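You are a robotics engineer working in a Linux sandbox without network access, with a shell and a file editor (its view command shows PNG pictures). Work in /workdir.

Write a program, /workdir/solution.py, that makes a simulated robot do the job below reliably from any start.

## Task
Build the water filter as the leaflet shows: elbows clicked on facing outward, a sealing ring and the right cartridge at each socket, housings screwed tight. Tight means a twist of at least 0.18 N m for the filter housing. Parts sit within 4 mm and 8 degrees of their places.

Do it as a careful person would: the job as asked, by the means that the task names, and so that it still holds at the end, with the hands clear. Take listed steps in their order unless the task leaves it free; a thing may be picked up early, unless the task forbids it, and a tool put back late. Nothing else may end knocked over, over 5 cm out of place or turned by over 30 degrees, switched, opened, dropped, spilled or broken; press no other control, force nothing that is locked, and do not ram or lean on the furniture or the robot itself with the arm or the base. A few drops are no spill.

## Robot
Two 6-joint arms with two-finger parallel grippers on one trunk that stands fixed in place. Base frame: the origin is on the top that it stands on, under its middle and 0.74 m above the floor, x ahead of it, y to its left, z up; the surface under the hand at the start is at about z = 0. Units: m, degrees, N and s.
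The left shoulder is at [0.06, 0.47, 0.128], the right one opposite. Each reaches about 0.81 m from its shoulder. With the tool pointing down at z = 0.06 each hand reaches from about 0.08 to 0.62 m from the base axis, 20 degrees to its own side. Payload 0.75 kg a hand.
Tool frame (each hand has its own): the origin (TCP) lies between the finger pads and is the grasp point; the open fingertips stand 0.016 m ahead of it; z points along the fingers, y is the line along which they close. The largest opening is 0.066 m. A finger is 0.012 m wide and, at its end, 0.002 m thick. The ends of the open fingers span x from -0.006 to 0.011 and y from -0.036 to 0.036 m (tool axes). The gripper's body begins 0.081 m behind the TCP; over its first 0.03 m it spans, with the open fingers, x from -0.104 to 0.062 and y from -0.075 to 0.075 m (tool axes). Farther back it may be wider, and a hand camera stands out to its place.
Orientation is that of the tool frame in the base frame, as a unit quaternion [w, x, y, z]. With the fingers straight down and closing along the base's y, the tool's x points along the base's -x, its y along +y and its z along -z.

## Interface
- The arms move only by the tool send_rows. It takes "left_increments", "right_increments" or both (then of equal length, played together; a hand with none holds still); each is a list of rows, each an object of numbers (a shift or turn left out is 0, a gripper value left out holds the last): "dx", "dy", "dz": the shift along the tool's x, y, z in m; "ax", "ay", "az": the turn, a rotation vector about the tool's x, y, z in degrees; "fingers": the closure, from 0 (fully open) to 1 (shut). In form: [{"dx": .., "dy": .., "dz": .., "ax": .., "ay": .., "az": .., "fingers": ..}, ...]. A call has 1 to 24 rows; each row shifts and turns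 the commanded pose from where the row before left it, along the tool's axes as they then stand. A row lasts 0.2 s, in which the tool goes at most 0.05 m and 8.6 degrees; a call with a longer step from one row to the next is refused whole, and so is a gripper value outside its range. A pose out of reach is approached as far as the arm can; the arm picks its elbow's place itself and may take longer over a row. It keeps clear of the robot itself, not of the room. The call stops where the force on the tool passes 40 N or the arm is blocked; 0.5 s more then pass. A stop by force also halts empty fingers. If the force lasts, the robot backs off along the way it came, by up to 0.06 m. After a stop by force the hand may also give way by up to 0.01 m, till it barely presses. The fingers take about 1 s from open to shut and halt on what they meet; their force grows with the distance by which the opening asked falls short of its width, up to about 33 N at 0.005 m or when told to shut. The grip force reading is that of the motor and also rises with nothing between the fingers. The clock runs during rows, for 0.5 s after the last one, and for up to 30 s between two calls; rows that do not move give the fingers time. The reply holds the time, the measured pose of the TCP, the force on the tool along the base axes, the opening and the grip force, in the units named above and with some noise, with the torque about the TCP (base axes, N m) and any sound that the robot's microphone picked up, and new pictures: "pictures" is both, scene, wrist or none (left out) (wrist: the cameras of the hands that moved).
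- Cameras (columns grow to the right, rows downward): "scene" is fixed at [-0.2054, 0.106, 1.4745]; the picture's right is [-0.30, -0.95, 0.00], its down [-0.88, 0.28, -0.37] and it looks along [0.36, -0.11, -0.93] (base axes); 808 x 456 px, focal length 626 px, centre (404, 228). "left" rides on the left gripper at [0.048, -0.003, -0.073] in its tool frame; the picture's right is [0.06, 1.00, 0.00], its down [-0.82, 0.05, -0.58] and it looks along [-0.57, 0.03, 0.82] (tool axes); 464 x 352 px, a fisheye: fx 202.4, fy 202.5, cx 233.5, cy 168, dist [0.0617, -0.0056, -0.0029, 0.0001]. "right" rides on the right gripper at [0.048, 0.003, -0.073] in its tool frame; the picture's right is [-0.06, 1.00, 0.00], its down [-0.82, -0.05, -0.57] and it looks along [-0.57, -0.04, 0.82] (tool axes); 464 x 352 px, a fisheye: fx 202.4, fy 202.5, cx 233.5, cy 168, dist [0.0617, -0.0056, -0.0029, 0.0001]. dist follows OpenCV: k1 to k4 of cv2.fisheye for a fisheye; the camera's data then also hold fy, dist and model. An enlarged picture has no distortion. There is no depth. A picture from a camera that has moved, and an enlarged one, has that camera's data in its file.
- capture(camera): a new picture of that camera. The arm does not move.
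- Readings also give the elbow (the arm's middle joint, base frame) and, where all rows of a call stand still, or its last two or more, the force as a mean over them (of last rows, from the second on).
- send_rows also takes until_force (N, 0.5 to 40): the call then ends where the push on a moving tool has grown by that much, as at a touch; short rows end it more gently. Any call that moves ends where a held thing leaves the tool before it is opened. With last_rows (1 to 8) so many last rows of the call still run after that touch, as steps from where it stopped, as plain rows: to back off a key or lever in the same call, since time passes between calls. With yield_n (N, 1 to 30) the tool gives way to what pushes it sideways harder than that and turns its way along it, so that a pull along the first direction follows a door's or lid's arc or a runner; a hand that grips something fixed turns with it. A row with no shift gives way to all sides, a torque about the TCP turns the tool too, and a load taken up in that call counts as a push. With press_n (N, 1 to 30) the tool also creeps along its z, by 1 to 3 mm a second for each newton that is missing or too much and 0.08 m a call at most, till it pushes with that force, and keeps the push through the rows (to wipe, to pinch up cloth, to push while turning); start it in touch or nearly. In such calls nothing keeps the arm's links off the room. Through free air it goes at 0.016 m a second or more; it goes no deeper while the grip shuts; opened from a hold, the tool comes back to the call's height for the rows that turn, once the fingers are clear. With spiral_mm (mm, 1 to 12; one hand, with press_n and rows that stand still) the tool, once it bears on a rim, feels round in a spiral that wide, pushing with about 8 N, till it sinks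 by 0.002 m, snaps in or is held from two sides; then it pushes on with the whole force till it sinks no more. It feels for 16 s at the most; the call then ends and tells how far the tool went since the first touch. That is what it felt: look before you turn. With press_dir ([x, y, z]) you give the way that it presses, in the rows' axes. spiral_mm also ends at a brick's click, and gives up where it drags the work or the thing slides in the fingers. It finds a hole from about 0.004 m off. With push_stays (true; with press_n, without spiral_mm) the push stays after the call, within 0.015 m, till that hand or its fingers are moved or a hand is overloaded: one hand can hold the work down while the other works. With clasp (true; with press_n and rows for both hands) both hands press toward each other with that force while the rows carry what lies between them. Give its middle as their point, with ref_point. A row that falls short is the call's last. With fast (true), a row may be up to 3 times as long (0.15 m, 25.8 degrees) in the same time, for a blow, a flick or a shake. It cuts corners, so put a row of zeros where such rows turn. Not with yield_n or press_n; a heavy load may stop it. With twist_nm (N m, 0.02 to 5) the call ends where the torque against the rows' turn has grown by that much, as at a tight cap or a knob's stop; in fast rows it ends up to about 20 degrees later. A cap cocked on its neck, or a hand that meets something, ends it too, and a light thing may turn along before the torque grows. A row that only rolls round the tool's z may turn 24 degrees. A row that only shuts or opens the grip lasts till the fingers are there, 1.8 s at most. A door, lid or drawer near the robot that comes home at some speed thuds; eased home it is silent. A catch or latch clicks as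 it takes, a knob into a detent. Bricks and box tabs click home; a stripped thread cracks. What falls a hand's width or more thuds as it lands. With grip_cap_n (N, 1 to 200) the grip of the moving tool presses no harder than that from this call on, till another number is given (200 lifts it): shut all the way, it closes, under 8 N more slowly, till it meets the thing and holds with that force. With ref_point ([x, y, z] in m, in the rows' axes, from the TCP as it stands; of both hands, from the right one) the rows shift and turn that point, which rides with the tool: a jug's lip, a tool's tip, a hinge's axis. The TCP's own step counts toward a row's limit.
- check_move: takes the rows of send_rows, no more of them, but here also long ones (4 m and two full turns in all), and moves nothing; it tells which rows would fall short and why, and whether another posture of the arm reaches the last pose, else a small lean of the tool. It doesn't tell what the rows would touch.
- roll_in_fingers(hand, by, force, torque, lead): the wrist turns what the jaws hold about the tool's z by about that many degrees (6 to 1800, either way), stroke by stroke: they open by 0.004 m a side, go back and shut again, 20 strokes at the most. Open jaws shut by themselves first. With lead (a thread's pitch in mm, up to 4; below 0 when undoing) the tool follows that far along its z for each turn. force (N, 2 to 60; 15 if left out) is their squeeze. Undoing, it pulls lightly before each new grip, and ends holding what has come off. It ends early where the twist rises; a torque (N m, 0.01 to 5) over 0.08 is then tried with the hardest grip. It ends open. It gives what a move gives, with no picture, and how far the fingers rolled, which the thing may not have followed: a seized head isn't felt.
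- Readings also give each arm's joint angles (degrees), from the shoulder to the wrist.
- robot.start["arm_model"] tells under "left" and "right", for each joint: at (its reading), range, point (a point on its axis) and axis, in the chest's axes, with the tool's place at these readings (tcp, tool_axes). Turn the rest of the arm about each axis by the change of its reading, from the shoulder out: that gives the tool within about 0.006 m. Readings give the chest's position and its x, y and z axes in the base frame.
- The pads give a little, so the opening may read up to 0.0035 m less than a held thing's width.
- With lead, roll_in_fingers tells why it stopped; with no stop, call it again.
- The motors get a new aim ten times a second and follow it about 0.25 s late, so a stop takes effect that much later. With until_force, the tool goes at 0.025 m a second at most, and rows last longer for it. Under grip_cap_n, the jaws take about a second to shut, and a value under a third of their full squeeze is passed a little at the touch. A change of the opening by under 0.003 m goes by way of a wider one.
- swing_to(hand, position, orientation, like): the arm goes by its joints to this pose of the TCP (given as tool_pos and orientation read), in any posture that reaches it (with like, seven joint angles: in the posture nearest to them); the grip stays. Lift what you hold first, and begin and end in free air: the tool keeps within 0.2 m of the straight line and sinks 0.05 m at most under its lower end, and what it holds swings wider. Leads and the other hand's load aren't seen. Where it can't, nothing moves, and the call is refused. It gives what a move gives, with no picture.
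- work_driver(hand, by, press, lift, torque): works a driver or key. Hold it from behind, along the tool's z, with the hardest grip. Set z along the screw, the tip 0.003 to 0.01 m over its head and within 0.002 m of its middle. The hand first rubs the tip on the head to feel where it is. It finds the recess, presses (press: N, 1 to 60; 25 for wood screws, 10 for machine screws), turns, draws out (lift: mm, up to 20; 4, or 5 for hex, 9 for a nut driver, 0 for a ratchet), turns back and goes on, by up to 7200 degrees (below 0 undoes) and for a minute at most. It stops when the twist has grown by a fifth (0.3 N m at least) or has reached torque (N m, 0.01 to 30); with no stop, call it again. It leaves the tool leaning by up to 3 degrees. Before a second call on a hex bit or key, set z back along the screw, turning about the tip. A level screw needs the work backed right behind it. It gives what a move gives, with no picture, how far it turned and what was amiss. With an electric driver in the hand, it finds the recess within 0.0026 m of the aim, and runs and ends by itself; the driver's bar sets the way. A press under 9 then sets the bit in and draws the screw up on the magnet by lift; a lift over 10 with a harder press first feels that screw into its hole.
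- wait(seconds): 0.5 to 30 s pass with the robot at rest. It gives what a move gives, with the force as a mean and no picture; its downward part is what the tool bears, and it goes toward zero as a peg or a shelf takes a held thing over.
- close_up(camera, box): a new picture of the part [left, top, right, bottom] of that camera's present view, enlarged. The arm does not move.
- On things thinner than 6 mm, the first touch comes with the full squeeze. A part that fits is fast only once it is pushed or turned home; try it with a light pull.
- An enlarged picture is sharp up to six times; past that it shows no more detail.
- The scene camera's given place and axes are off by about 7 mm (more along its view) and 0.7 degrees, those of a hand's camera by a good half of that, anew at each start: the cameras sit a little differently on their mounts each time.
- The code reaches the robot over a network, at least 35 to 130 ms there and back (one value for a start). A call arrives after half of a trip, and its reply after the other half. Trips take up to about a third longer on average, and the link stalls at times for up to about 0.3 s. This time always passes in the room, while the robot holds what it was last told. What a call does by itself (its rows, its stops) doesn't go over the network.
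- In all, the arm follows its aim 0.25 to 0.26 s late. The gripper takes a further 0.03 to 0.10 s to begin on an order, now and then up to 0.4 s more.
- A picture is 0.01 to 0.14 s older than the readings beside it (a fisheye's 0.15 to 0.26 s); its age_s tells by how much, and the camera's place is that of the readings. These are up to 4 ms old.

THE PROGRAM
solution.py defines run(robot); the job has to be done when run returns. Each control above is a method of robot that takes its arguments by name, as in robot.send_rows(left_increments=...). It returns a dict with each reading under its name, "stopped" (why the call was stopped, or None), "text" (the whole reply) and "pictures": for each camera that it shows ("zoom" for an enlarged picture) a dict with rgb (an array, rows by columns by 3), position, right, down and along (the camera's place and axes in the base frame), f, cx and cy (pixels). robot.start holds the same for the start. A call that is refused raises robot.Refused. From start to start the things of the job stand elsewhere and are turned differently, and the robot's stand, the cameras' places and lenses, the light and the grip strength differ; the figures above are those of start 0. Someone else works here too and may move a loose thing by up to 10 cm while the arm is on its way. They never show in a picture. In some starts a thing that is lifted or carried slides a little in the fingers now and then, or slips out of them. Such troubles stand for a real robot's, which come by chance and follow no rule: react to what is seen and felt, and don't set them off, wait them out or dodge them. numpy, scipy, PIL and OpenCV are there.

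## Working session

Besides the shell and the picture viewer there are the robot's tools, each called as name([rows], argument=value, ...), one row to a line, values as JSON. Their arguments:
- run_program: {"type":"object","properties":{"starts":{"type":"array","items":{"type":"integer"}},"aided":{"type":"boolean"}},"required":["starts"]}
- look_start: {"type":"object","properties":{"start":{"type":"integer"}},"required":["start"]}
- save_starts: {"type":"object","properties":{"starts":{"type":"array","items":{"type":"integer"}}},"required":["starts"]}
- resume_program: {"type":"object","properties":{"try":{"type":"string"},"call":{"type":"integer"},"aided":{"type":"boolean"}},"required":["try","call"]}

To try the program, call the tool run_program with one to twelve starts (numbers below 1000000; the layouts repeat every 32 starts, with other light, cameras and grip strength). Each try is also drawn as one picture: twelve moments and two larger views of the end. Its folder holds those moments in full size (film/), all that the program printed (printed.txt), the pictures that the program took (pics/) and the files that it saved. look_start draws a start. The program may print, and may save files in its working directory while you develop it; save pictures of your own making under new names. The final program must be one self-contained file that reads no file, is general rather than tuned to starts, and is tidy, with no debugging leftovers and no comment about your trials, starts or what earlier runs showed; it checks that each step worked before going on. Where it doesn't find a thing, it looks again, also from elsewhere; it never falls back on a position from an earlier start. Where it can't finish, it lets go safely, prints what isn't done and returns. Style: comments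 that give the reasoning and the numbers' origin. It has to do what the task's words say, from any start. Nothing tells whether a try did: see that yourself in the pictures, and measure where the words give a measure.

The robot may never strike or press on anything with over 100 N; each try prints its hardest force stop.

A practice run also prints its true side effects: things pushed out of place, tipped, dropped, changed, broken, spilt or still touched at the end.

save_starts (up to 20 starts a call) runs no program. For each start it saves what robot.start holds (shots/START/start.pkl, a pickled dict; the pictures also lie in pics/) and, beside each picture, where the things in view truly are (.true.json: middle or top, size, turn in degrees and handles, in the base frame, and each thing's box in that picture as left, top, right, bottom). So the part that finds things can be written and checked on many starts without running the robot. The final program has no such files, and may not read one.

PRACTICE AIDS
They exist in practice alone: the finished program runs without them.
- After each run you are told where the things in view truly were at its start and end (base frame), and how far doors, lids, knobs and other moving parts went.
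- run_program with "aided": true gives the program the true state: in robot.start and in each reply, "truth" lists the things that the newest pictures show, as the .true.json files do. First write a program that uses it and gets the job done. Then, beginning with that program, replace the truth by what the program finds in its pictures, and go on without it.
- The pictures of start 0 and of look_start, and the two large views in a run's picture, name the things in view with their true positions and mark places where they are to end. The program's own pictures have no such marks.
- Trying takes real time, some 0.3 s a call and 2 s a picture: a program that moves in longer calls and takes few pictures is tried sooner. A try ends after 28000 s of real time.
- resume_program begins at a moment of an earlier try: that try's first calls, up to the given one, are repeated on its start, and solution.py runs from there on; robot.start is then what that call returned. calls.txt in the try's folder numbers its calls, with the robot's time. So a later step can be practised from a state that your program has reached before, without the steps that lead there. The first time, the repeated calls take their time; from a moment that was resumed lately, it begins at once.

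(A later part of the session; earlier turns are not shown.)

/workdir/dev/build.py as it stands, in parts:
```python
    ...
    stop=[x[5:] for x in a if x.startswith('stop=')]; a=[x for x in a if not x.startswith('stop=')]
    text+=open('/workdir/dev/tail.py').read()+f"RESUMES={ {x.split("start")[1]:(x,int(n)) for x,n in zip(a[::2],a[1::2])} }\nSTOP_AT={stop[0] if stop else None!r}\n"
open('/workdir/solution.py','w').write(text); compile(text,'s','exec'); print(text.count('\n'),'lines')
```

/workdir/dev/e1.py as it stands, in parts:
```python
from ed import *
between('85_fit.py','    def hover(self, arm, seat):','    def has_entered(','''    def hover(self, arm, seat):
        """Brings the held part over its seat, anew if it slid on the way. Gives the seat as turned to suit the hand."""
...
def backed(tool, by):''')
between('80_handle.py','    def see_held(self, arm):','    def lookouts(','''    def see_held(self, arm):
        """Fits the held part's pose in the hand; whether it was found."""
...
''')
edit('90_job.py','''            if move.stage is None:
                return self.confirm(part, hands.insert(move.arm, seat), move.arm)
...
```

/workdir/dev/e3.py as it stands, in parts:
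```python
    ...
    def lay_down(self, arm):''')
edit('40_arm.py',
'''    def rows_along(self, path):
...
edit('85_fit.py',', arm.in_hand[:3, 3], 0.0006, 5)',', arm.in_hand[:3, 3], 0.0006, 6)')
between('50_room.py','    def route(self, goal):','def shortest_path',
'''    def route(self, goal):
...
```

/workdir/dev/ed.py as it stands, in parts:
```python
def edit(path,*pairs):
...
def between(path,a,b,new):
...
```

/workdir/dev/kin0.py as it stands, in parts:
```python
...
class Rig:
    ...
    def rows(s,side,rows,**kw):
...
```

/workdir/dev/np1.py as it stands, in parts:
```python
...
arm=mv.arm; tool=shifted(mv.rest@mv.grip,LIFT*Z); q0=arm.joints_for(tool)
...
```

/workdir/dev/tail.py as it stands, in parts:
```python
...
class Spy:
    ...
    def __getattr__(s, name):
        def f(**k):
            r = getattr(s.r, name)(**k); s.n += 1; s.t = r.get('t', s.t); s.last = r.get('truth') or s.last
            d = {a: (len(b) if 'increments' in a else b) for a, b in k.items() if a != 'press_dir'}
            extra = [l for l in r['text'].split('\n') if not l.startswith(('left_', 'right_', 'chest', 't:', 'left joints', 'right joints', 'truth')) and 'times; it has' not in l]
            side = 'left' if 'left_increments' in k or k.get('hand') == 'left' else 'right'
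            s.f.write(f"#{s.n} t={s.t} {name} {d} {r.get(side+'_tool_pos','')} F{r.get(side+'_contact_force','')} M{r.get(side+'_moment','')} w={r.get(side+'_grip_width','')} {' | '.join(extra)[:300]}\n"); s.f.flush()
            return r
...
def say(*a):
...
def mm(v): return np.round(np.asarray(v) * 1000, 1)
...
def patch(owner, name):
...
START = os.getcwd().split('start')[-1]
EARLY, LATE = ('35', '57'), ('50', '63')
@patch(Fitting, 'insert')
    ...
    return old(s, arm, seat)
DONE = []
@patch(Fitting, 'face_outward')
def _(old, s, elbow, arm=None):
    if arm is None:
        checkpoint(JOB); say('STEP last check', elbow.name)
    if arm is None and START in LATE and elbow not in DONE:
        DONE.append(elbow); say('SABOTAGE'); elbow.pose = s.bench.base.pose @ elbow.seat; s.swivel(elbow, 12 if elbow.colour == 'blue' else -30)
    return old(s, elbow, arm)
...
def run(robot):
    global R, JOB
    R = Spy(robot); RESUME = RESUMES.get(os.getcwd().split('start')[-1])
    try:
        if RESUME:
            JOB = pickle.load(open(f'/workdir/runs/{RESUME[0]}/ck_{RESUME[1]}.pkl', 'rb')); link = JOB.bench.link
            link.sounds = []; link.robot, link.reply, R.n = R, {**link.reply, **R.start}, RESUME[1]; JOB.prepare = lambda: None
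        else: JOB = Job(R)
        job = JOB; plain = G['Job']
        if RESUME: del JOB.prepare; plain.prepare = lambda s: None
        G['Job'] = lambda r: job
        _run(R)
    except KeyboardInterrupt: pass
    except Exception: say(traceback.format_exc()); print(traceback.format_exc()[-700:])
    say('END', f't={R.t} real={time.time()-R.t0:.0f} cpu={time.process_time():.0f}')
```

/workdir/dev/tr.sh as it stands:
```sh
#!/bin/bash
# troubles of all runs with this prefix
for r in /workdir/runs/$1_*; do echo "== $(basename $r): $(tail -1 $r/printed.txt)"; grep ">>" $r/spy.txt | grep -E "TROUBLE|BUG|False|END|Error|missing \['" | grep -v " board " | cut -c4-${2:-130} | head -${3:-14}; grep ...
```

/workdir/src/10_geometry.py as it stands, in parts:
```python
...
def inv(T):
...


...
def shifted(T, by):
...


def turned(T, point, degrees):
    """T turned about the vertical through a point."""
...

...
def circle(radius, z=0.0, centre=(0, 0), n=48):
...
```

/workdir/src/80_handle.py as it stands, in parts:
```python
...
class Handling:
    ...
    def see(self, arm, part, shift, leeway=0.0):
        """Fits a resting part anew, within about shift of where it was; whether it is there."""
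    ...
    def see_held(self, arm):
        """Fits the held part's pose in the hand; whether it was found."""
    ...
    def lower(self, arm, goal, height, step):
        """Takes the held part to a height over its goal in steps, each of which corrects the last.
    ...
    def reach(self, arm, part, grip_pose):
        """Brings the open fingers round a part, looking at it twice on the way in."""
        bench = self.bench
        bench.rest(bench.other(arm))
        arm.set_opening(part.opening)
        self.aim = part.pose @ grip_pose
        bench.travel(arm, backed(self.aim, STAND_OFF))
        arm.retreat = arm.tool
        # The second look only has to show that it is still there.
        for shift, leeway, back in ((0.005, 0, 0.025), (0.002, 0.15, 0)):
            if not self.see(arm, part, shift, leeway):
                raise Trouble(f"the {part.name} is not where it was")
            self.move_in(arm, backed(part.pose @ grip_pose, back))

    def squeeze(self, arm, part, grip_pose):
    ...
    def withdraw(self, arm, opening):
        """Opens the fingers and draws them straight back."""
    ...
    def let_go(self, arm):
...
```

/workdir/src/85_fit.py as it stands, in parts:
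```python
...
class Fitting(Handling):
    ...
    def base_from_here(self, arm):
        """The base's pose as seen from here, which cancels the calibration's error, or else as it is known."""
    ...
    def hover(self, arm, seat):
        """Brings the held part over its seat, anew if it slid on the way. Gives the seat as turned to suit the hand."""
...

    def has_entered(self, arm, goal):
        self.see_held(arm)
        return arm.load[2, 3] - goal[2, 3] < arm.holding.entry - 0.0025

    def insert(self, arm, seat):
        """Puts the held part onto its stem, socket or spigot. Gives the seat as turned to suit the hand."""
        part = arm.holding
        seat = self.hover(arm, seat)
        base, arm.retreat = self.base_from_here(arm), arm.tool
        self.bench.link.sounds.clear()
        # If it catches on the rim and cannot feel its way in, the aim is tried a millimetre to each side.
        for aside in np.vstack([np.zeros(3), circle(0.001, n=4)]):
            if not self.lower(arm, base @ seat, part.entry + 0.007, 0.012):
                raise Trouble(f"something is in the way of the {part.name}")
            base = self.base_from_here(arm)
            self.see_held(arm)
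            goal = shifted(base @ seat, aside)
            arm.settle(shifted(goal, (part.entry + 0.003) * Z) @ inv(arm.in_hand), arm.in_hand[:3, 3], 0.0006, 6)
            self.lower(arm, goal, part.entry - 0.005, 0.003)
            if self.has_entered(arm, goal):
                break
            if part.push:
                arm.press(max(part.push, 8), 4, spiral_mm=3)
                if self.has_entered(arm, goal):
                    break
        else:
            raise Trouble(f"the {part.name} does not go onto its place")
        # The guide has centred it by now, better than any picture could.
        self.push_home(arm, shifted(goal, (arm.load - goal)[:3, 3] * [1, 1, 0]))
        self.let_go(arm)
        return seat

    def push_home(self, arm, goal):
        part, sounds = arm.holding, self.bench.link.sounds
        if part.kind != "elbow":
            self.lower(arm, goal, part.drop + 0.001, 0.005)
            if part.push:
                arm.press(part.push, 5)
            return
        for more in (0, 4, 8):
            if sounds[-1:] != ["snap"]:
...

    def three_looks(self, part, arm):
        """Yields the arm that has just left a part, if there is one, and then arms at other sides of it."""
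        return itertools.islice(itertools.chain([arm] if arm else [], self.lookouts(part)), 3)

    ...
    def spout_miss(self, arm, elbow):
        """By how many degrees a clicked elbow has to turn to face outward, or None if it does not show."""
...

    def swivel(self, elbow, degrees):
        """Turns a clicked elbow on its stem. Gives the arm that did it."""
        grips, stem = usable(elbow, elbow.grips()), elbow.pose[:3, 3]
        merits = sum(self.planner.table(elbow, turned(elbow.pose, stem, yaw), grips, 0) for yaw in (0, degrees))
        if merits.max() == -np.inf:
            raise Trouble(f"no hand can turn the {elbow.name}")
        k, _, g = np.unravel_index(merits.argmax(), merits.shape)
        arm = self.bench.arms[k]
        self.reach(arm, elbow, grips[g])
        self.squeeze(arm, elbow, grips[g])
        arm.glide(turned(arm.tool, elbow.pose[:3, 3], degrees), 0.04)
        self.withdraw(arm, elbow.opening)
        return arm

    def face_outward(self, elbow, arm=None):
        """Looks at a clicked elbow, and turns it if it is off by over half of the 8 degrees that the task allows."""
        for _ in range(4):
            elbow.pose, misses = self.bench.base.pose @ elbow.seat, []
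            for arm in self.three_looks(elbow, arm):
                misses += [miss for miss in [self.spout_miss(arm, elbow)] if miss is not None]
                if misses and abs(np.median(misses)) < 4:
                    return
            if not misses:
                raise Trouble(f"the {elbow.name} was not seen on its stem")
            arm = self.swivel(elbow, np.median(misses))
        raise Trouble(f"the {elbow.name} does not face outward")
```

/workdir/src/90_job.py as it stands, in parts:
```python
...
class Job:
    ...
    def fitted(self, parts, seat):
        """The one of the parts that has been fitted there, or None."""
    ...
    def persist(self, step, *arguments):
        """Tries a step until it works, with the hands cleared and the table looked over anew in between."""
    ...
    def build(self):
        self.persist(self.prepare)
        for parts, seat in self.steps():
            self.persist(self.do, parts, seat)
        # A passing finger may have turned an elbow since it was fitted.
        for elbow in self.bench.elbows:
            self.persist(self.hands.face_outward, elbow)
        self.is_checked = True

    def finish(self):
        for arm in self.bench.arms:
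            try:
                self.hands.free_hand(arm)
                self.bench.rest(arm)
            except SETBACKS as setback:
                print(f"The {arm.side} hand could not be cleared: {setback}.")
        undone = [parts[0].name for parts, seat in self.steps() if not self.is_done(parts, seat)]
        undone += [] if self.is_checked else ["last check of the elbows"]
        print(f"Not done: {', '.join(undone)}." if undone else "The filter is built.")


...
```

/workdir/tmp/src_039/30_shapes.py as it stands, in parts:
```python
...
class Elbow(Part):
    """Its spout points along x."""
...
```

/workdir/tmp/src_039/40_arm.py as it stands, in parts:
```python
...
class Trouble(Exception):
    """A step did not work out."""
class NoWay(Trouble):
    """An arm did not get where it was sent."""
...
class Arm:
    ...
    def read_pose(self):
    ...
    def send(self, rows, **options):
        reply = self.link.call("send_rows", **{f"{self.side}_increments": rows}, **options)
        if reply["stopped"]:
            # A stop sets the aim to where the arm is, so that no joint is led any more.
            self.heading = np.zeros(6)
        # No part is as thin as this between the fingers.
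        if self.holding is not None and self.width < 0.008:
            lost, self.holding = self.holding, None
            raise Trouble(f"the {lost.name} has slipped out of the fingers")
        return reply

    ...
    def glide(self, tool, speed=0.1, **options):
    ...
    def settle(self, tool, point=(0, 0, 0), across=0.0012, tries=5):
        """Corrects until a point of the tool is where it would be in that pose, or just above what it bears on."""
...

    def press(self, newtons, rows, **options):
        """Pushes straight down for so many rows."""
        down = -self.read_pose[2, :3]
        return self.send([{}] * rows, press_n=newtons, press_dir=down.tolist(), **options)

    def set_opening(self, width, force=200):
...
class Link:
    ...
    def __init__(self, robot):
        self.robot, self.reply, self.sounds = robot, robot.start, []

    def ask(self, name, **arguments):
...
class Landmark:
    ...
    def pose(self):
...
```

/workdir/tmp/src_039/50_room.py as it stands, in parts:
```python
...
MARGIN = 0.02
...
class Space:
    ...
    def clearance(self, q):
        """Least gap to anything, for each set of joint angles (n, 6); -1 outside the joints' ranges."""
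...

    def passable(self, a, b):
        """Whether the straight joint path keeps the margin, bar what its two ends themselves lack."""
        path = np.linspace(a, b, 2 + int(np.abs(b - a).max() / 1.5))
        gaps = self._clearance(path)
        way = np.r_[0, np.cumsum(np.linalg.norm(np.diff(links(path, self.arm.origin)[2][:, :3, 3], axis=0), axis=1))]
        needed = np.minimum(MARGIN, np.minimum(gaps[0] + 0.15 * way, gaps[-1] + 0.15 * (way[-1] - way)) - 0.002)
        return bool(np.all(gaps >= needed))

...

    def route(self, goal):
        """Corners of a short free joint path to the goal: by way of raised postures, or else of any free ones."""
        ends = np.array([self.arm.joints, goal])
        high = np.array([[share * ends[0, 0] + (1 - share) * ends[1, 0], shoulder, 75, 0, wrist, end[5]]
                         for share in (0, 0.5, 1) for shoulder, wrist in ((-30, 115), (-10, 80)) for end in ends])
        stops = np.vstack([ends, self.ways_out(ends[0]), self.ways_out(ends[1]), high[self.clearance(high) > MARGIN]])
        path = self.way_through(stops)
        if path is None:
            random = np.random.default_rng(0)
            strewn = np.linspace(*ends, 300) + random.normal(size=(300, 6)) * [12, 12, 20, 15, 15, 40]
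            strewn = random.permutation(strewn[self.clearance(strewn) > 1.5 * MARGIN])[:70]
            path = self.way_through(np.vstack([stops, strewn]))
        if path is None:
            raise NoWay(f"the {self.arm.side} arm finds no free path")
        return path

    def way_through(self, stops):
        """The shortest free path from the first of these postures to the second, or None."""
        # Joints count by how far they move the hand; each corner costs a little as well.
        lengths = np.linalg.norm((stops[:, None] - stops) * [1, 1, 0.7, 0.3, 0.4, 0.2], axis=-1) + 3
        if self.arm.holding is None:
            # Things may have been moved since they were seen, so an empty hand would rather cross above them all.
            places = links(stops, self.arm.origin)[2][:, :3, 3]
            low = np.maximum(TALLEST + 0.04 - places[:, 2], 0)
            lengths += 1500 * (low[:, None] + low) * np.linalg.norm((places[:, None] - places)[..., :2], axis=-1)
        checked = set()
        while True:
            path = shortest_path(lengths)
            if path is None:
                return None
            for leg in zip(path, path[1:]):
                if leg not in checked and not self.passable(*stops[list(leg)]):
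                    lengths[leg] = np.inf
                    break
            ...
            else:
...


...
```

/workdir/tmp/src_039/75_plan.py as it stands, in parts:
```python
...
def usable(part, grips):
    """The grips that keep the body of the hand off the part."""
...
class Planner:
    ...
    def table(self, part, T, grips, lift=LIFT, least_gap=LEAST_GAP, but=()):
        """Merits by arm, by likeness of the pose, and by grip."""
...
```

```bash
cd /workdir/dev; cp -r ../src ../tmp/src_040; cat ed.py; cat > e4.py <<'EOF'
from ed import *
edit('50_room.py',
'''    def passable(self, a, b):''','''    def passable(self, a, b, margin):''',
'''        needed = np.minimum(MARGIN, np.minimum(''','''        needed = np.minimum(margin, np.minimum(''')
between('50_room.py','''    def route(self, goal):''','''        # Joints count by''','''    def route(self, goal):
        """Corners of a short free joint path to the goal: by way of raised postures, or else of any free ones."""
        ends, random = np.array([self.arm.joints, goal]), np.random.default_rng(0)
        high = np.array([[share * ends[0, 0] + (1 - share) * ends[1, 0], shoulder, 75, 0, wrist, end[5]]
                         for share in (0, 0.5, 1) for shoulder, wrist in ((-30, 115), (-10, 80)) for end in ends])
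        stops = np.vstack([ends, *map(self.ways_out, ends), high[self.clearance(high) > MARGIN]])
        for margin in (MARGIN, MARGIN, 0.6 * MARGIN):
            path = self.way_through(stops, margin)
            if path is not None:
                return path
            # Half of them are strewn round the two ends, where room is scarcest.
            strewn = ends[0] + np.clip(random.uniform(-0.5, 1.5, (300, 1)), 0, 1) * (ends[1] - ends[0])
            strewn += random.normal(size=(300, 6)) * [12, 12, 20, 15, 15, 40]
            stops = np.vstack([stops, strewn[self.clearance(strewn) > 1.2 * MARGIN][:40]])
        raise NoWay(f"the {self.arm.side} arm finds no free path")

    def way_through(self, stops, margin):
        """The shortest free path from the first of these postures to the second, or None."""
''')
edit('50_room.py','self.passable(*stops[list(leg)])','self.passable(*stops[list(leg)], margin)')
EOF
python3 e4.py; sed -n '/def route/,/Joints count/p' ../src/50_room.py; sed -i '/^ends=np/,$d; /passable/d' np1.py; python3 np1.py
```

```text
def edit(path,*pairs):
    p='/workdir/'+(path if '/' in path else 'src/'+path); s=open(p).read()
    for a,b in zip(pairs[::2],pairs[1::2]):
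        assert s.count(a)==1,(path,s.count(a),a[:80]); s=s.replace(a,b)
    open(p,'w').write(s)
def between(path,a,b,new):
    p='/workdir/'+(path if '/' in path else 'src/'+path); s=open(p).read(); assert s.count(a)==1,(a,s.count(a)); i=s.index(a); j=s.index(b,i+1) if b else len(s)
    open(p,'w').write(s[:i]+new+s[j:])
    def route(self, goal):
        """Corners of a short free joint path to the goal: by way of raised postures, or else of any free ones."""
        ends, random = np.array([self.arm.joints, goal]), np.random.default_rng(0)
        high = np.array([[share * ends[0, 0] + (1 - share) * ends[1, 0], shoulder, 75, 0, wrist, end[5]]
                         for share in (0, 0.5, 1) for shoulder, wrist in ((-30, 115), (-10, 80)) for end in ends])
        stops = np.vstack([ends, *map(self.ways_out, ends), high[self.clearance(high) > MARGIN]])
        for margin in (MARGIN, MARGIN, 0.6 * MARGIN):
            path = self.way_through(stops, margin)
            if path is not None:
                return path
            # Half of them are strewn round the two ends, where room is scarcest.
            strewn = ends[0] + np.clip(random.uniform(-0.5, 1.5, (300, 1)), 0, 1) * (ends[1] - ends[0])
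            strewn += random.normal(size=(300, 6)) * [12, 12, 20, 15, 15, 40]
            stops = np.vstack([stops, strewn[self.clearance(strewn) > 1.2 * MARGIN][:40]])
        raise NoWay(f"the {self.arm.side} arm finds no free path")

    def way_through(self, stops, margin):
        """The shortest free path from the first of these postures to the second, or None."""
        # Joints count by how far they move the hand; each corner costs a little as well.
right 9.839890597593035 [100.5 131.2   9.3]
[ 26. -29. 152. -12.  35.  20.] [ 78.  47.  51.  20.  75. -60.] [0.00779112 0.02147472] 8 4
[[ 28. -37. 149. -10.  46.  19.]
 [ 26. -39. 134.  -7.  63.  14.]
 [ 78.  47.  51.  20.  75. -60.]]
4.600942611694336
[ 112.7 -217.5  293. ] [172.8  73.3 249.7] [112.9 110.   62.5]
0 [  0.   0. 400.] [0.06 0.4 ] [21.5 21.5]
```

```bash
cd /workdir/dev; cat > e4.py <<'EOF'
from ed import *
edit('50_room.py','1.2 * MARGIN][:40]','1.2 * MARGIN][:50]')
edit('40_arm.py',
'''    def press(self, newtons, rows, **options):
        """Pushes straight down for so many rows."""
        down = -self.read_pose[2, :3]
        return self.send([{}] * rows, press_n=newtons, press_dir=down.tolist(), **options)
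''','''    def pushing(self, newtons):
        """The options that make a move push straight down."""
        return dict(press_n=newtons, press_dir=(-self.read_pose[2, :3]).tolist())

    def press(self, newtons, rows, **options):
        self.send([{}] * rows, **self.pushing(newtons), **options)
''',
'''        self.robot, self.reply, self.sounds = robot, robot.start, []
''','''        self.robot, self.reply = robot, robot.start
        # How many elbows are latched: each is heard to snap as it takes, and to pop if it comes off again.
        self.clicks = 0
''',
'''        self.sounds += [word for line in re.findall("heard:.*", reply["text"]) for word in re.findall(r"\\w+", line)[1:]]
''','''        sounds = " ".join(re.findall("heard:.*", reply["text"]))
        self.clicks += sounds.count("snap") - sounds.count("pop")
''')
edit('80_handle.py',
'''        # The second look only has to show that it is still there.
        for shift, leeway, back in ((0.005, 0, 0.025), (0.002, 0.15, 0)):
            if not self.see(arm, part, shift, leeway):
''','''        # The second look, or any at a fitted part, only has to show that it is still there.
        for shift, is_known, back in ((0.005, part.seat is not None, 0.025), (0.002, True, 0)):
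            if not self.see(arm, part, shift, 0.15 * is_known):
''')
between('85_fit.py','    def has_entered(','    def three_looks(','''    def has_entered(self, arm, goal):
        """Heights are good to 2.5 mm, and to less under load: a part that bears on something has to be well down."""
        self.see_held(arm)
        entry = arm.holding.entry
        return entry - (arm.load - goal)[2, 3] > max(0.0025, 0.4 * entry * arm.bears)

    def click(self, arm, count):
        """Presses the gripped elbow down, harder and harder, until so many are latched; whether they are."""
        for more in (0, 4, 8):
            if self.bench.link.clicks < count:
                arm.press(Elbow.push + more, 10)
        return self.bench.link.clicks >= count

    def goes_home(self, arm, goal):
        """Takes the held part from just over its guide all the way down; whether it went."""
        part, clicks = arm.holding, self.bench.link.clicks
        self.lower(arm, goal, part.entry - 0.005, 0.003)
        if not self.has_entered(arm, goal):
            if not part.push:
                return False
            arm.press(max(part.push, 8), 4, spiral_mm=3)
            if self.bench.link.clicks == clicks and not self.has_entered(arm, goal):
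                return False
        if part.kind == "elbow":
            return self.click(arm, clicks + 1)
        # The guide has centred it by now, better than any picture could.
        self.lower(arm, shifted(goal, (arm.load - goal)[:3, 3] * [1, 1, 0]), part.drop + 0.001, 0.005)
        if part.push:
            arm.press(part.push, 5)
        return True

    def insert(self, arm, seat):
        """Puts the held part onto its stem, socket or spigot. Gives the seat as turned to suit the hand."""
        part = arm.holding
        seat = self.hover(arm, seat)
        base, arm.retreat = self.base_from_here(arm), arm.tool
        # The guides take up about 2 mm. If it catches on the rim, the aim is tried that far to each side.
        for aside in np.vstack([np.zeros(3), circle(0.002, n=6)]):
            if not self.lower(arm, base @ seat, part.entry + 0.007, 0.012):
                raise Trouble(f"something is in the way of the {part.name}")
            base = self.base_from_here(arm)
            self.see_held(arm)
            goal = shifted(base @ seat, aside)
            arm.settle(shifted(goal, (part.entry + 0.003) * Z) @ inv(arm.in_hand), arm.in_hand[:3, 3], 0.0006, 6)
            if self.goes_home(arm, goal):
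                self.let_go(arm)
                return seat
        raise Trouble(f"the {part.name} does not go onto its place")

''')
between('85_fit.py','    def swivel(',None,'''    def swivel(self, elbow, degrees):
        """Turns an elbow on its stem and presses it home. Gives the arm that did it."""
        grips, stem = usable(elbow, elbow.grips()), elbow.pose[:3, 3]
        merits = sum(self.planner.table(elbow, turned(elbow.pose, stem, yaw), grips, 0) for yaw in (0, degrees))
        if merits.max() == -np.inf:
            raise Trouble(f"no hand can turn the {elbow.name}")
        k, _, g = np.unravel_index(merits.argmax(), merits.shape)
        arm = self.bench.arms[k]
        self.reach(arm, elbow, grips[g])
        self.squeeze(arm, elbow, grips[g])
        # Half a millimetre of lift would unlatch it.
        arm.glide(turned(arm.tool, elbow.pose[:3, 3], degrees), 0.04, **arm.pushing(5))
        self.click(arm, self.elbows_on)
        self.withdraw(arm, elbow.opening)
        return arm

    @property
    def elbows_on(self):
        return sum(elbow.seat is not None for elbow in self.bench.elbows)

    def face_outward(self, elbow, arm=None):
        """Looks at a fitted elbow, and sets it right if it may be loose or is off by half of the 8 degrees allowed."""
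        may_be_loose = self.bench.link.clicks < self.elbows_on
        for _ in range(4):
            elbow.pose, misses = self.bench.base.pose @ elbow.seat, []
            for arm in self.three_looks(elbow, arm):
                misses += [miss for miss in [self.spout_miss(arm, elbow)] if miss is not None]
                if misses and abs(np.median(misses)) < 4 and not may_be_loose:
                    return
            if not misses:
                raise Trouble(f"the {elbow.name} was not seen on its stem")
            arm, may_be_loose = self.swivel(elbow, np.median(misses)), False
        raise Trouble(f"the {elbow.name} does not face outward")
''')
edit('90_job.py',
'''        # A passing finger may have turned an elbow since it was fitted.
        for elbow in self.bench.elbows:
            self.persist(self.hands.face_outward, elbow)
        self.is_checked = True
''','''        # A passing finger may have turned or loosened an elbow since it was fitted.
        for elbow in self.bench.elbows:
            self.persist(self.hands.face_outward, elbow)
        self.is_checked = self.bench.link.clicks >= len(self.bench.elbows)
''','"last check of the elbows"','"making sure that the elbows are latched and face outward"')
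edit('dev/tail.py',"link.sounds = []; ","",
"EARLY, LATE = ('35', '57'), ('50', '63')","EARLY, LATE = ('67', '89', '75'), ('82', '79')\nLIFTS = ('75', '79')",
"""DONE = []
""","""DONE = []
@patch(Arm, 'pushing')
def _(old, s, n):
    if n == 5 and START in LIFTS and sys._getframe(2).f_code.co_name == 'swivel':
        say('SABOTAGE lift'); s.glide(shifted(s.tool, .003 * Z), .04); return {}
    return old(s, n)
""")
EOF
python3 e4.py; grep -n "sounds" ../src/* tail.py; python3 build.py stop=ring
```

```text
../src/40_arm.py:305:        sounds = " ".join(re.findall("heard:.*", reply["text"]))
../src/40_arm.py:306:        self.clicks += sounds.count("snap") - sounds.count("pop")
2932 lines
```

```bash
cd /workdir; grep -oh "heard:[^|]*" runs/*/spy.txt | sort | uniq -c
```

```text
      8 heard: pop
     67 heard: snap
      8 heard: snap 
      2 heard: thud 
```

run_program(starts=[67,89,75])

```text
start 67: the program ran to its end; ended at 439 s after 263 calls; force stops 0; side effects: none; picture: runs/041_start67/film.png
truly, at the start (base frame, m): filter base middle [0.231, -0.063, 0.027], turned 4.0 degrees; sealing ring middle [0.277, 0.385, 0.023], turned 79.0 degrees; sediment cartridge middle [0.37, 0.283, 0.065], turned 79.0 degrees; sealing ring middle [0.262, 0.304, 0.023], turned 79.0 degrees; carbon cartridge middle [0.319, 0.092, 0.053], turned 163.0 degrees; sealing ring middle [0.246, 0.224, 0.023], turned 79.0 degrees; membrane cartridge middle [0.341, 0.397, 0.065], turned -117.0 degrees; filter housing middle [0.428, -0.32, 0.075], turned 79.0 degrees; filter housing middle [0.307, -0.342, 0.075], turned -164.0 degrees; filter housing middle [0.449, -0.43, 0.075], turned 99.0 degrees; blue elbow middle [0.199, -0.285, 0.016],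 turned -17.0 degrees; green elbow middle [0.245, -0.351, 0.028], turned 97.0 degrees; ribbed board middle [0.33, 0.291, 0.014], turned -101.0 degrees; leaflet middle [0.62, -0.011, 0.133], turned -87.0 degrees; peg board middle [0.356, -0.337, 0.012], turned -90.0 degrees
truly, at the end (base frame, m): filter base middle [0.231, -0.063, 0.027], turned 4.0 degrees; sealing ring middle [0.277, 0.385, 0.023], turned 79.0 degrees; sediment cartridge middle [0.37, 0.283, 0.065], turned 79.0 degrees; sealing ring middle [0.262, 0.304, 0.023], turned 79.0 degrees; carbon cartridge middle [0.319, 0.092, 0.053], turned 163.0 degrees; sealing ring middle [0.246, 0.224, 0.023], turned 79.0 degrees; membrane cartridge middle [0.341, 0.397, 0.065], turned -117.0 degrees; filter housing middle [0.428, -0.32, 0.075], turned 79.0 degrees; filter housing middle [0.307, -0.342, 0.075], turned -164.0 degrees; filter housing middle [0.449, -0.43, 0.075], turned 99.0 degrees; blue elbow middle [0.12, -0.117, 0.046], turned 7.0 degrees; green elbow middle [0.35, -0.102, 0.046], turned -1.0 degrees; peg board middle [0.356, -0.337, 0.012], turned -90.0 degrees; leaflet middle [0.62, -0.011, 0.133], turned -87.0 degrees; ribbed board middle [0.33, 0.291, 0.014], turned -101.0 degrees; folded t-shirt middle [0.325, 0.7, 0.03], turned -89.0 degrees

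start 89: the program ran to its end; ended at 685 s after 426 calls; force stops 0; side effects: none; picture: runs/041_start89/film.png
truly, at the start (base frame, m): filter base middle [0.241, -0.046, 0.027], turned 33.0 degrees; sealing ring middle [0.285, 0.349, 0.023], turned 90.0 degrees; sediment cartridge middle [0.395, 0.267, 0.065], turned 90.0 degrees; sealing ring middle [0.285, 0.267, 0.023], turned 90.0 degrees; carbon cartridge middle [0.446, 0.083, 0.053], turned -5.0 degrees; sealing ring middle [0.285, 0.185, 0.023], turned 90.0 degrees; membrane cartridge middle [0.395, 0.342, 0.065], turned 90.0 degrees; filter housing middle [0.396, -0.25, 0.075], turned 90.0 degrees; filter housing middle [0.47, -0.405, 0.075], turned 14.0 degrees; filter housing middle [0.417, -0.513, 0.063], turned -145.0 degrees; blue elbow middle [0.327, -0.222, 0.028], turned -36.0 degrees; green elbow middle [0.26, -0.358, 0.028], turned -15.0 degrees; ribbed board middle [0.355, 0.267, 0.014], turned -90.0 degrees; peg board middle [0.356, -0.337, 0.012], turned -90.0 degrees; leaflet middle [0.63, 0.028, 0.133], turned -91.0 degrees
truly, at the end (base frame, m): filter base middle [0.241, -0.046, 0.027], turned 33.0 degrees; sealing ring middle [0.285, 0.349, 0.023], turned 90.0 degrees; sediment cartridge middle [0.395, 0.267, 0.065], turned 90.0 degrees; sealing ring middle [0.285, 0.267, 0.023], turned 90.0 degrees; carbon cartridge middle [0.446, 0.083, 0.053], turned -5.0 degrees; sealing ring middle [0.285, 0.185, 0.023], turned 90.0 degrees; membrane cartridge middle [0.395, 0.342, 0.065], turned 90.0 degrees; filter housing middle [0.396, -0.25, 0.075], turned 90.0 degrees; filter housing middle [0.47, -0.405, 0.075], turned 14.0 degrees; filter housing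 middle [0.417, -0.513, 0.063], turned -145.0 degrees; blue elbow middle [0.17, -0.148, 0.046], turned 40.0 degrees; green elbow middle [0.363, -0.022, 0.046], turned 29.0 degrees; peg board middle [0.356, -0.337, 0.012], turned -90.0 degrees; ribbed board middle [0.355, 0.267, 0.014], turned -90.0 degrees; folded t-shirt middle [0.325, 0.7, 0.03], turned -89.0 degrees; red t-shirt middle [0.114, 0.692, 0.02], its own corners (two of the hem, then the upper outer ends) [[0.07, 0.713, 0.001], [0.101, 0.709, 0.002], [0.052, 0.722, 0.003], [0.144, 0.638, 0.001]], the middle of its top edge [0.121, 0.761, 0.002], 28% lying open
Setback: the blue elbow does not face outward.
Setback: the green elbow does not face outward.

start 75: the program ran to its end; ended at 364 s after 216 calls; force stops 0; side effects: none; picture: runs/041_start75/film.png
truly, at the start (base frame, m): filter base middle [0.32, -0.042, 0.027], turned 29.0 degrees; sealing ring middle [0.285, 0.319, 0.023], turned 91.0 degrees; sediment cartridge middle [0.548, 0.245, 0.015], turned 94.0 degrees; sealing ring middle [0.286, 0.237, 0.023], turned 91.0 degrees; carbon cartridge middle [0.389, 0.125, 0.065], turned -86.0 degrees; sealing ring middle [0.287, 0.155, 0.023], turned 91.0 degrees; membrane cartridge middle [0.359, 0.382, 0.053], turned -127.0 degrees; filter housing middle [0.378, -0.27, 0.075], turned -103.0 degrees; filter housing middle [0.531, -0.369, 0.028], turned -92.0 degrees; filter housing middle [0.371, -0.545, 0.027], turned -1.0 degrees; blue elbow middle [0.309, -0.205, 0.016], turned 103.0 degrees; green elbow middle [0.286, -0.4, 0.028], turned 0.0 degrees; ribbed board middle [0.356, 0.237, 0.014], turned -89.0 degrees; leaflet middle [0.606, -0.07, 0.133],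 turned -93.0 degrees; peg board middle [0.343, -0.337, 0.012], turned -92.0 degrees
truly, at the end (base frame, m): filter base middle [0.321, -0.044, 0.027], turned 28.0 degrees; sealing ring middle [0.285, 0.319, 0.023], turned 91.0 degrees; sediment cartridge middle [0.548, 0.245, 0.015], turned 94.0 degrees; sealing ring middle [0.286, 0.237, 0.023], turned 91.0 degrees; carbon cartridge middle [0.389, 0.125, 0.065], turned -86.0 degrees; sealing ring middle [0.287, 0.155, 0.023], turned 91.0 degrees; membrane cartridge middle [0.359, 0.382, 0.053], turned -127.0 degrees; filter housing middle [0.378, -0.27, 0.075], turned -103.0 degrees; filter housing middle [0.531, -0.369, 0.028], turned -92.0 degrees; filter housing middle [0.371, -0.545, 0.027], turned -1.0 degrees; blue elbow middle [0.242, -0.139, 0.046], turned 29.0 degrees; green elbow middle [0.444, -0.029, 0.046], turned 29.0 degrees; leaflet middle [0.606, -0.07, 0.133], turned -93.0 degrees; ribbed board middle [0.356, 0.237, 0.014], turned -89.0 degrees; peg board middle [0.343, -0.337, 0.012], turned -92.0 degrees; folded t-shirt middle [0.326, 0.7, 0.03], turned -89.0 degrees
```

```bash
cd /workdir/dev; ./tr.sh 041 170 24; grep -h -E "SPOUT|SABOT|swivel|press_n|heard" ../runs/041_start89/spy.txt | sed -E "s/send_rows //; s/_increments//; s/'//g" | cut -c1-190
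```

```text
== 041_start67: 
129 TROUBLE (soft) swivel -23.81222009006035
152 TROUBLE (soft) swivel -10.748778720349693
225 TROUBLE (soft) swivel 9.719622589298138
246 TROUBLE (soft) swivel 9.861089333672101
263 END t=438.8 real=357 cpu=66
0
#116 snap #213 snap 
== 041_start75: 
126 TROUBLE (soft) swivel -23.388142008675462
199 TROUBLE (soft) swivel 9.021236125981645
216 END t=363.4 real=316 cpu=64
0
#115 snap #136 pop #138 snap #187 snap #210 pop #211 snap 
== 041_start89: Setback: the green elbow does not face outward.
127 TROUBLE (soft) swivel -24.625171617593345
150 TROUBLE (soft) swivel -12.044422973453
172 TROUBLE (soft) swivel -12.018208738432774
197 TROUBLE (soft) swivel -6.825196405786344
211 TROUBLE the blue elbow does not face outward
303 TROUBLE (soft) swivel 10.522700048407124
324 TROUBLE (soft) swivel 9.99955368445281
349 TROUBLE (soft) swivel 10.321065750596967
371 TROUBLE (soft) swivel 10.512897148561382
387 TROUBLE the green elbow does not face outward
426 END t=685.4 real=547 cpu=105
0
#115 snap #139 pop #159 snap #290 snap 
>> 98 SABOTAGE
#115 t=204.9 {right: 10, press_n: 13} [0.172, -0.1462, 0.0604] F[-4.7, -10.8, 24.7] M[-0.29, 0.07, -0.05] w=0.0179 heard: snap
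>> 120 SPOUT blue elbow -24.6 sup 0.92 n145
>> 123 SPOUT blue elbow -24.7 sup 0.91 n134
>> 127 SPOUT blue elbow -23.0 sup 1.00 n163
>> 127 TROUBLE (soft) swivel -24.625171617593345
#138 t=241.3 {right: 20, press_n: 5} [0.1668, -0.151, 0.0668] F[1.6, -1.2, 4.7] M[0.14, 0.01, 0.57] w=0.0322 
#139 t=242.9 {right: 2, grip_cap_n: 200} [0.1659, -0.1504, 0.0666] F[-0.5, 0.6, 0.2] M[0.0, -0.03, 0.07] w=0.0445 heard: pop
>> 143 SPOUT blue elbow -12.0 sup 0.98 n144
>> 147 SPOUT blue elbow -12.9 sup 0.96 n156
>> 150 SPOUT blue elbow -11.2 sup 0.99 n158
>> 150 TROUBLE (soft) swivel -12.044422973453
#159 t=270.1 {right: 2, grip_cap_n: 200} [0.1648, -0.1449, 0.0617] F[0.1, -1.7, 2.1] M[0.03, -0.02, 0.0] w=0.0178 heard: snap
#160 t=272.9 {right: 11, press_n: 5} [0.1653, -0.1441, 0.0617] F[-0.5, -5.4, 7.0] M[0.06, 0.16, 0.5] w=0.0181 
>> 165 SPOUT blue elbow -12.2 sup 0.96 n154
>> 169 SPOUT blue elbow -12.0 sup 1.00 n115
>> 172 SPOUT blue elbow -11.5 sup 0.96 n163
>> 172 TROUBLE (soft) swivel -12.018208738432774
#185 t=309.7 {right: 11, press_n: 5} [0.1598, -0.1435, 0.0665] F[-1.4, -5.4, 6.8] M[0.2, -0.23, 0.47] w=0.0321 
>> 190 SPOUT blue elbow -7.1 sup 0.98 n142
>> 194 SPOUT blue elbow -6.8 sup 0.97 n156
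>> 197 SPOUT blue elbow -6.5 sup 0.99 n176
>> 197 TROUBLE (soft) swivel -6.825196405786344
#208 t=343.6 {right: 8, press_n: 5} [0.1598, -0.1445, 0.0679] F[-1.0, -4.9, 6.2] M[0.05, -0.17, 0.51] w=0.0315 
>> 271 SABOTAGE
#290 t=494.0 {right: 10, press_n: 13} [0.3487, -0.0252, 0.0621] F[-5.1, -9.7, 14.9] M[-0.36, 0.06, -0.01] w=0.0176 heard: snap
>> 295 SPOUT green elbow 10.5 sup 0.90 n134
>> 299 SPOUT green elbow 10.3 sup 0.97 n151
>> 303 SPOUT green elbow 10.6 sup 0.99 n151
>> 303 TROUBLE (soft) swivel 10.522700048407124
#313 t=528.8 {right: 10, press_n: 5} [0.3507, -0.0257, 0.0631] F[-0.6, -1.9, 9.6] M[-0.15, 0.14, -0.21] w=0.0177 
>> 318 SPOUT green elbow 10.0 sup 0.95 n148
>> 321 SPOUT green elbow 9.6 sup 0.92 n148
>> 324 SPOUT green elbow 10.3 sup 0.99 n151
>> 324 TROUBLE (soft) swivel 9.99955368445281
#338 t=563.1 {right: 10, press_n: 5} [0.3496, -0.0259, 0.0638] F[-2.4, -3.2, 7.7] M[0.07, -0.04, -0.23] w=0.0177 
>> 343 SPOUT green elbow 9.9 sup 0.90 n157
>> 346 SPOUT green elbow 10.3 sup 0.97 n152
>> 349 SPOUT green elbow 10.6 sup 0.99 n151
>> 349 TROUBLE (soft) swivel 10.321065750596967
#360 t=598.8 {right: 10, press_n: 5} [0.3608, -0.0239, 0.0664] F[-5.7, -4.9, 6.0] M[0.06, 0.15, -0.57] w=0.0318 
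>> 365 SPOUT green elbow 10.1 sup 0.99 n144
>> 368 SPOUT green elbow 10.5 sup 0.95 n109
>> 371 SPOUT green elbow 11.3 sup 0.99 n156
>> 371 TROUBLE (soft) swivel 10.512897148561382
#384 t=627.7 {right: 10, press_n: 5} [0.3559, -0.0222, 0.0626] F[-5.6, -6.5, 6.0] M[0.1, -0.05, -0.22] w=0.0176 
```

```bash
cd /workdir/dev; for s in 67 75; do echo == $s; grep -h -E "SPOUT|SABOT|swivel|press_n|heard" ../runs/041_start$s/spy.txt | sed -E "s/send_rows //; s/_increments//; s/'//g" | cut -c1-190; done
```

```text
== 67
>> 98 SABOTAGE
#116 t=207.4 {right: 10, press_n: 13} [0.1334, -0.121, 0.0568] F[-0.3, -3.1, 13.8] M[-0.03, -0.08, -0.02] w=0.018 heard: snap
>> 121 SPOUT blue elbow -23.8 sup 0.95 n155
>> 125 SPOUT blue elbow -23.8 sup 0.95 n156
>> 129 SPOUT blue elbow -23.2 sup 0.96 n144
>> 129 TROUBLE (soft) swivel -23.81222009006035
#139 t=245.4 {right: 19, press_n: 5} [0.1337, -0.1184, 0.0578] F[2.4, -3.6, 8.2] M[0.01, 0.1, 0.44] w=0.0179 
>> 144 SPOUT blue elbow -10.7 sup 0.90 n147
>> 148 SPOUT blue elbow -10.9 sup 0.98 n140
>> 152 SPOUT blue elbow -9.5 sup 0.98 n161
>> 152 TROUBLE (soft) swivel -10.748778720349693
#162 t=284.7 {right: 11, press_n: 5} [0.1291, -0.1155, 0.0617] F[-0.8, -5.0, 7.9] M[0.13, -0.23, 0.43] w=0.0325 
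>> 167 SPOUT blue elbow -4.2 sup 0.90 n131
>> 170 SPOUT blue elbow -2.9 sup 0.93 n128
>> 191 SABOTAGE
#213 t=371.6 {right: 10, press_n: 13} [0.3568, -0.1034, 0.0675] F[-2.0, -1.8, 11.4] M[0.0, 0.22, 0.02] w=0.0322 heard: snap
>> 218 SPOUT green elbow 9.8 sup 0.96 n151
>> 221 SPOUT green elbow 9.2 sup 0.91 n150
>> 225 SPOUT green elbow 9.7 sup 0.98 n148
>> 225 TROUBLE (soft) swivel 9.719622589298138
#235 t=402.1 {right: 10, press_n: 5} [0.3448, -0.105, 0.0565] F[-2.4, -4.1, 8.1] M[0.15, -0.01, -0.28] w=0.018 
>> 240 SPOUT green elbow 9.9 sup 0.92 n144
>> 243 SPOUT green elbow 9.9 sup 0.91 n143
>> 246 SPOUT green elbow 8.5 sup 0.95 n158
>> 246 TROUBLE (soft) swivel 9.861089333672101
#258 t=433.9 {right: 10, press_n: 5} [0.3551, -0.1011, 0.0615] F[-3.8, -5.5, 8.8] M[0.01, 0.32, 0.0] w=0.0319 
>> 263 SPOUT green elbow 3.6 sup 0.96 n139
== 75
>> 98 SABOTAGE
#115 t=207.0 {right: 10, press_n: 13} [0.2473, -0.1261, 0.061] F[-1.6, -0.9, 11.5] M[-0.05, 0.03, 0.0] w=0.0175 heard: snap
>> 120 SPOUT blue elbow -23.4 sup 0.86 n126
>> 123 SPOUT blue elbow -23.6 sup 0.94 n154
>> 126 SPOUT blue elbow -23.4 sup 0.98 n175
>> 126 TROUBLE (soft) swivel -23.388142008675462
>> 135 SABOTAGE lift
#136 t=235.1 {right: 3} [0.2394, -0.1327, 0.0649] F[2.3, 2.0, -9.8] M[0.31, -0.16, 0.07] w=0.0325 heard: pop
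#138 t=242.0 {right: 10, press_n: 13} [0.2381, -0.1291, 0.0646] F[-3.1, -10.2, 14.2] M[-0.13, -0.14, -0.09] w=0.0325 heard: snap
>> 143 SPOUT blue elbow -1.4 sup 0.96 n140
>> 164 SABOTAGE
#187 t=321.8 {right: 10, press_n: 13} [0.4351, -0.0249, 0.0619] F[-5.5, -5.0, 14.8] M[-0.32, 0.26, -0.06] w=0.0175 heard: snap
>> 192 SPOUT green elbow 9.0 sup 0.97 n154
>> 195 SPOUT green elbow 9.5 sup 0.88 n115 x4
>> 199 SPOUT green elbow 7.2 sup 0.98 n156
>> 199 TROUBLE (soft) swivel 9.021236125981645
>> 208 SABOTAGE lift
#210 t=355.8 {right: 10} [0.4374, -0.0256, 0.0625] F[2.6, 2.7, 0.4] M[-0.23, 0.06, -0.03] w=0.0176 heard: pop
#211 t=358.4 {right: 10, press_n: 13} [0.4374, -0.0249, 0.0604] F[-6.9, -9.1, 12.9] M[-0.34, 0.25, 0.01] w=0.0176 heard: snap
>> 216 SPOUT green elbow -0.4 sup 0.97 n153
```

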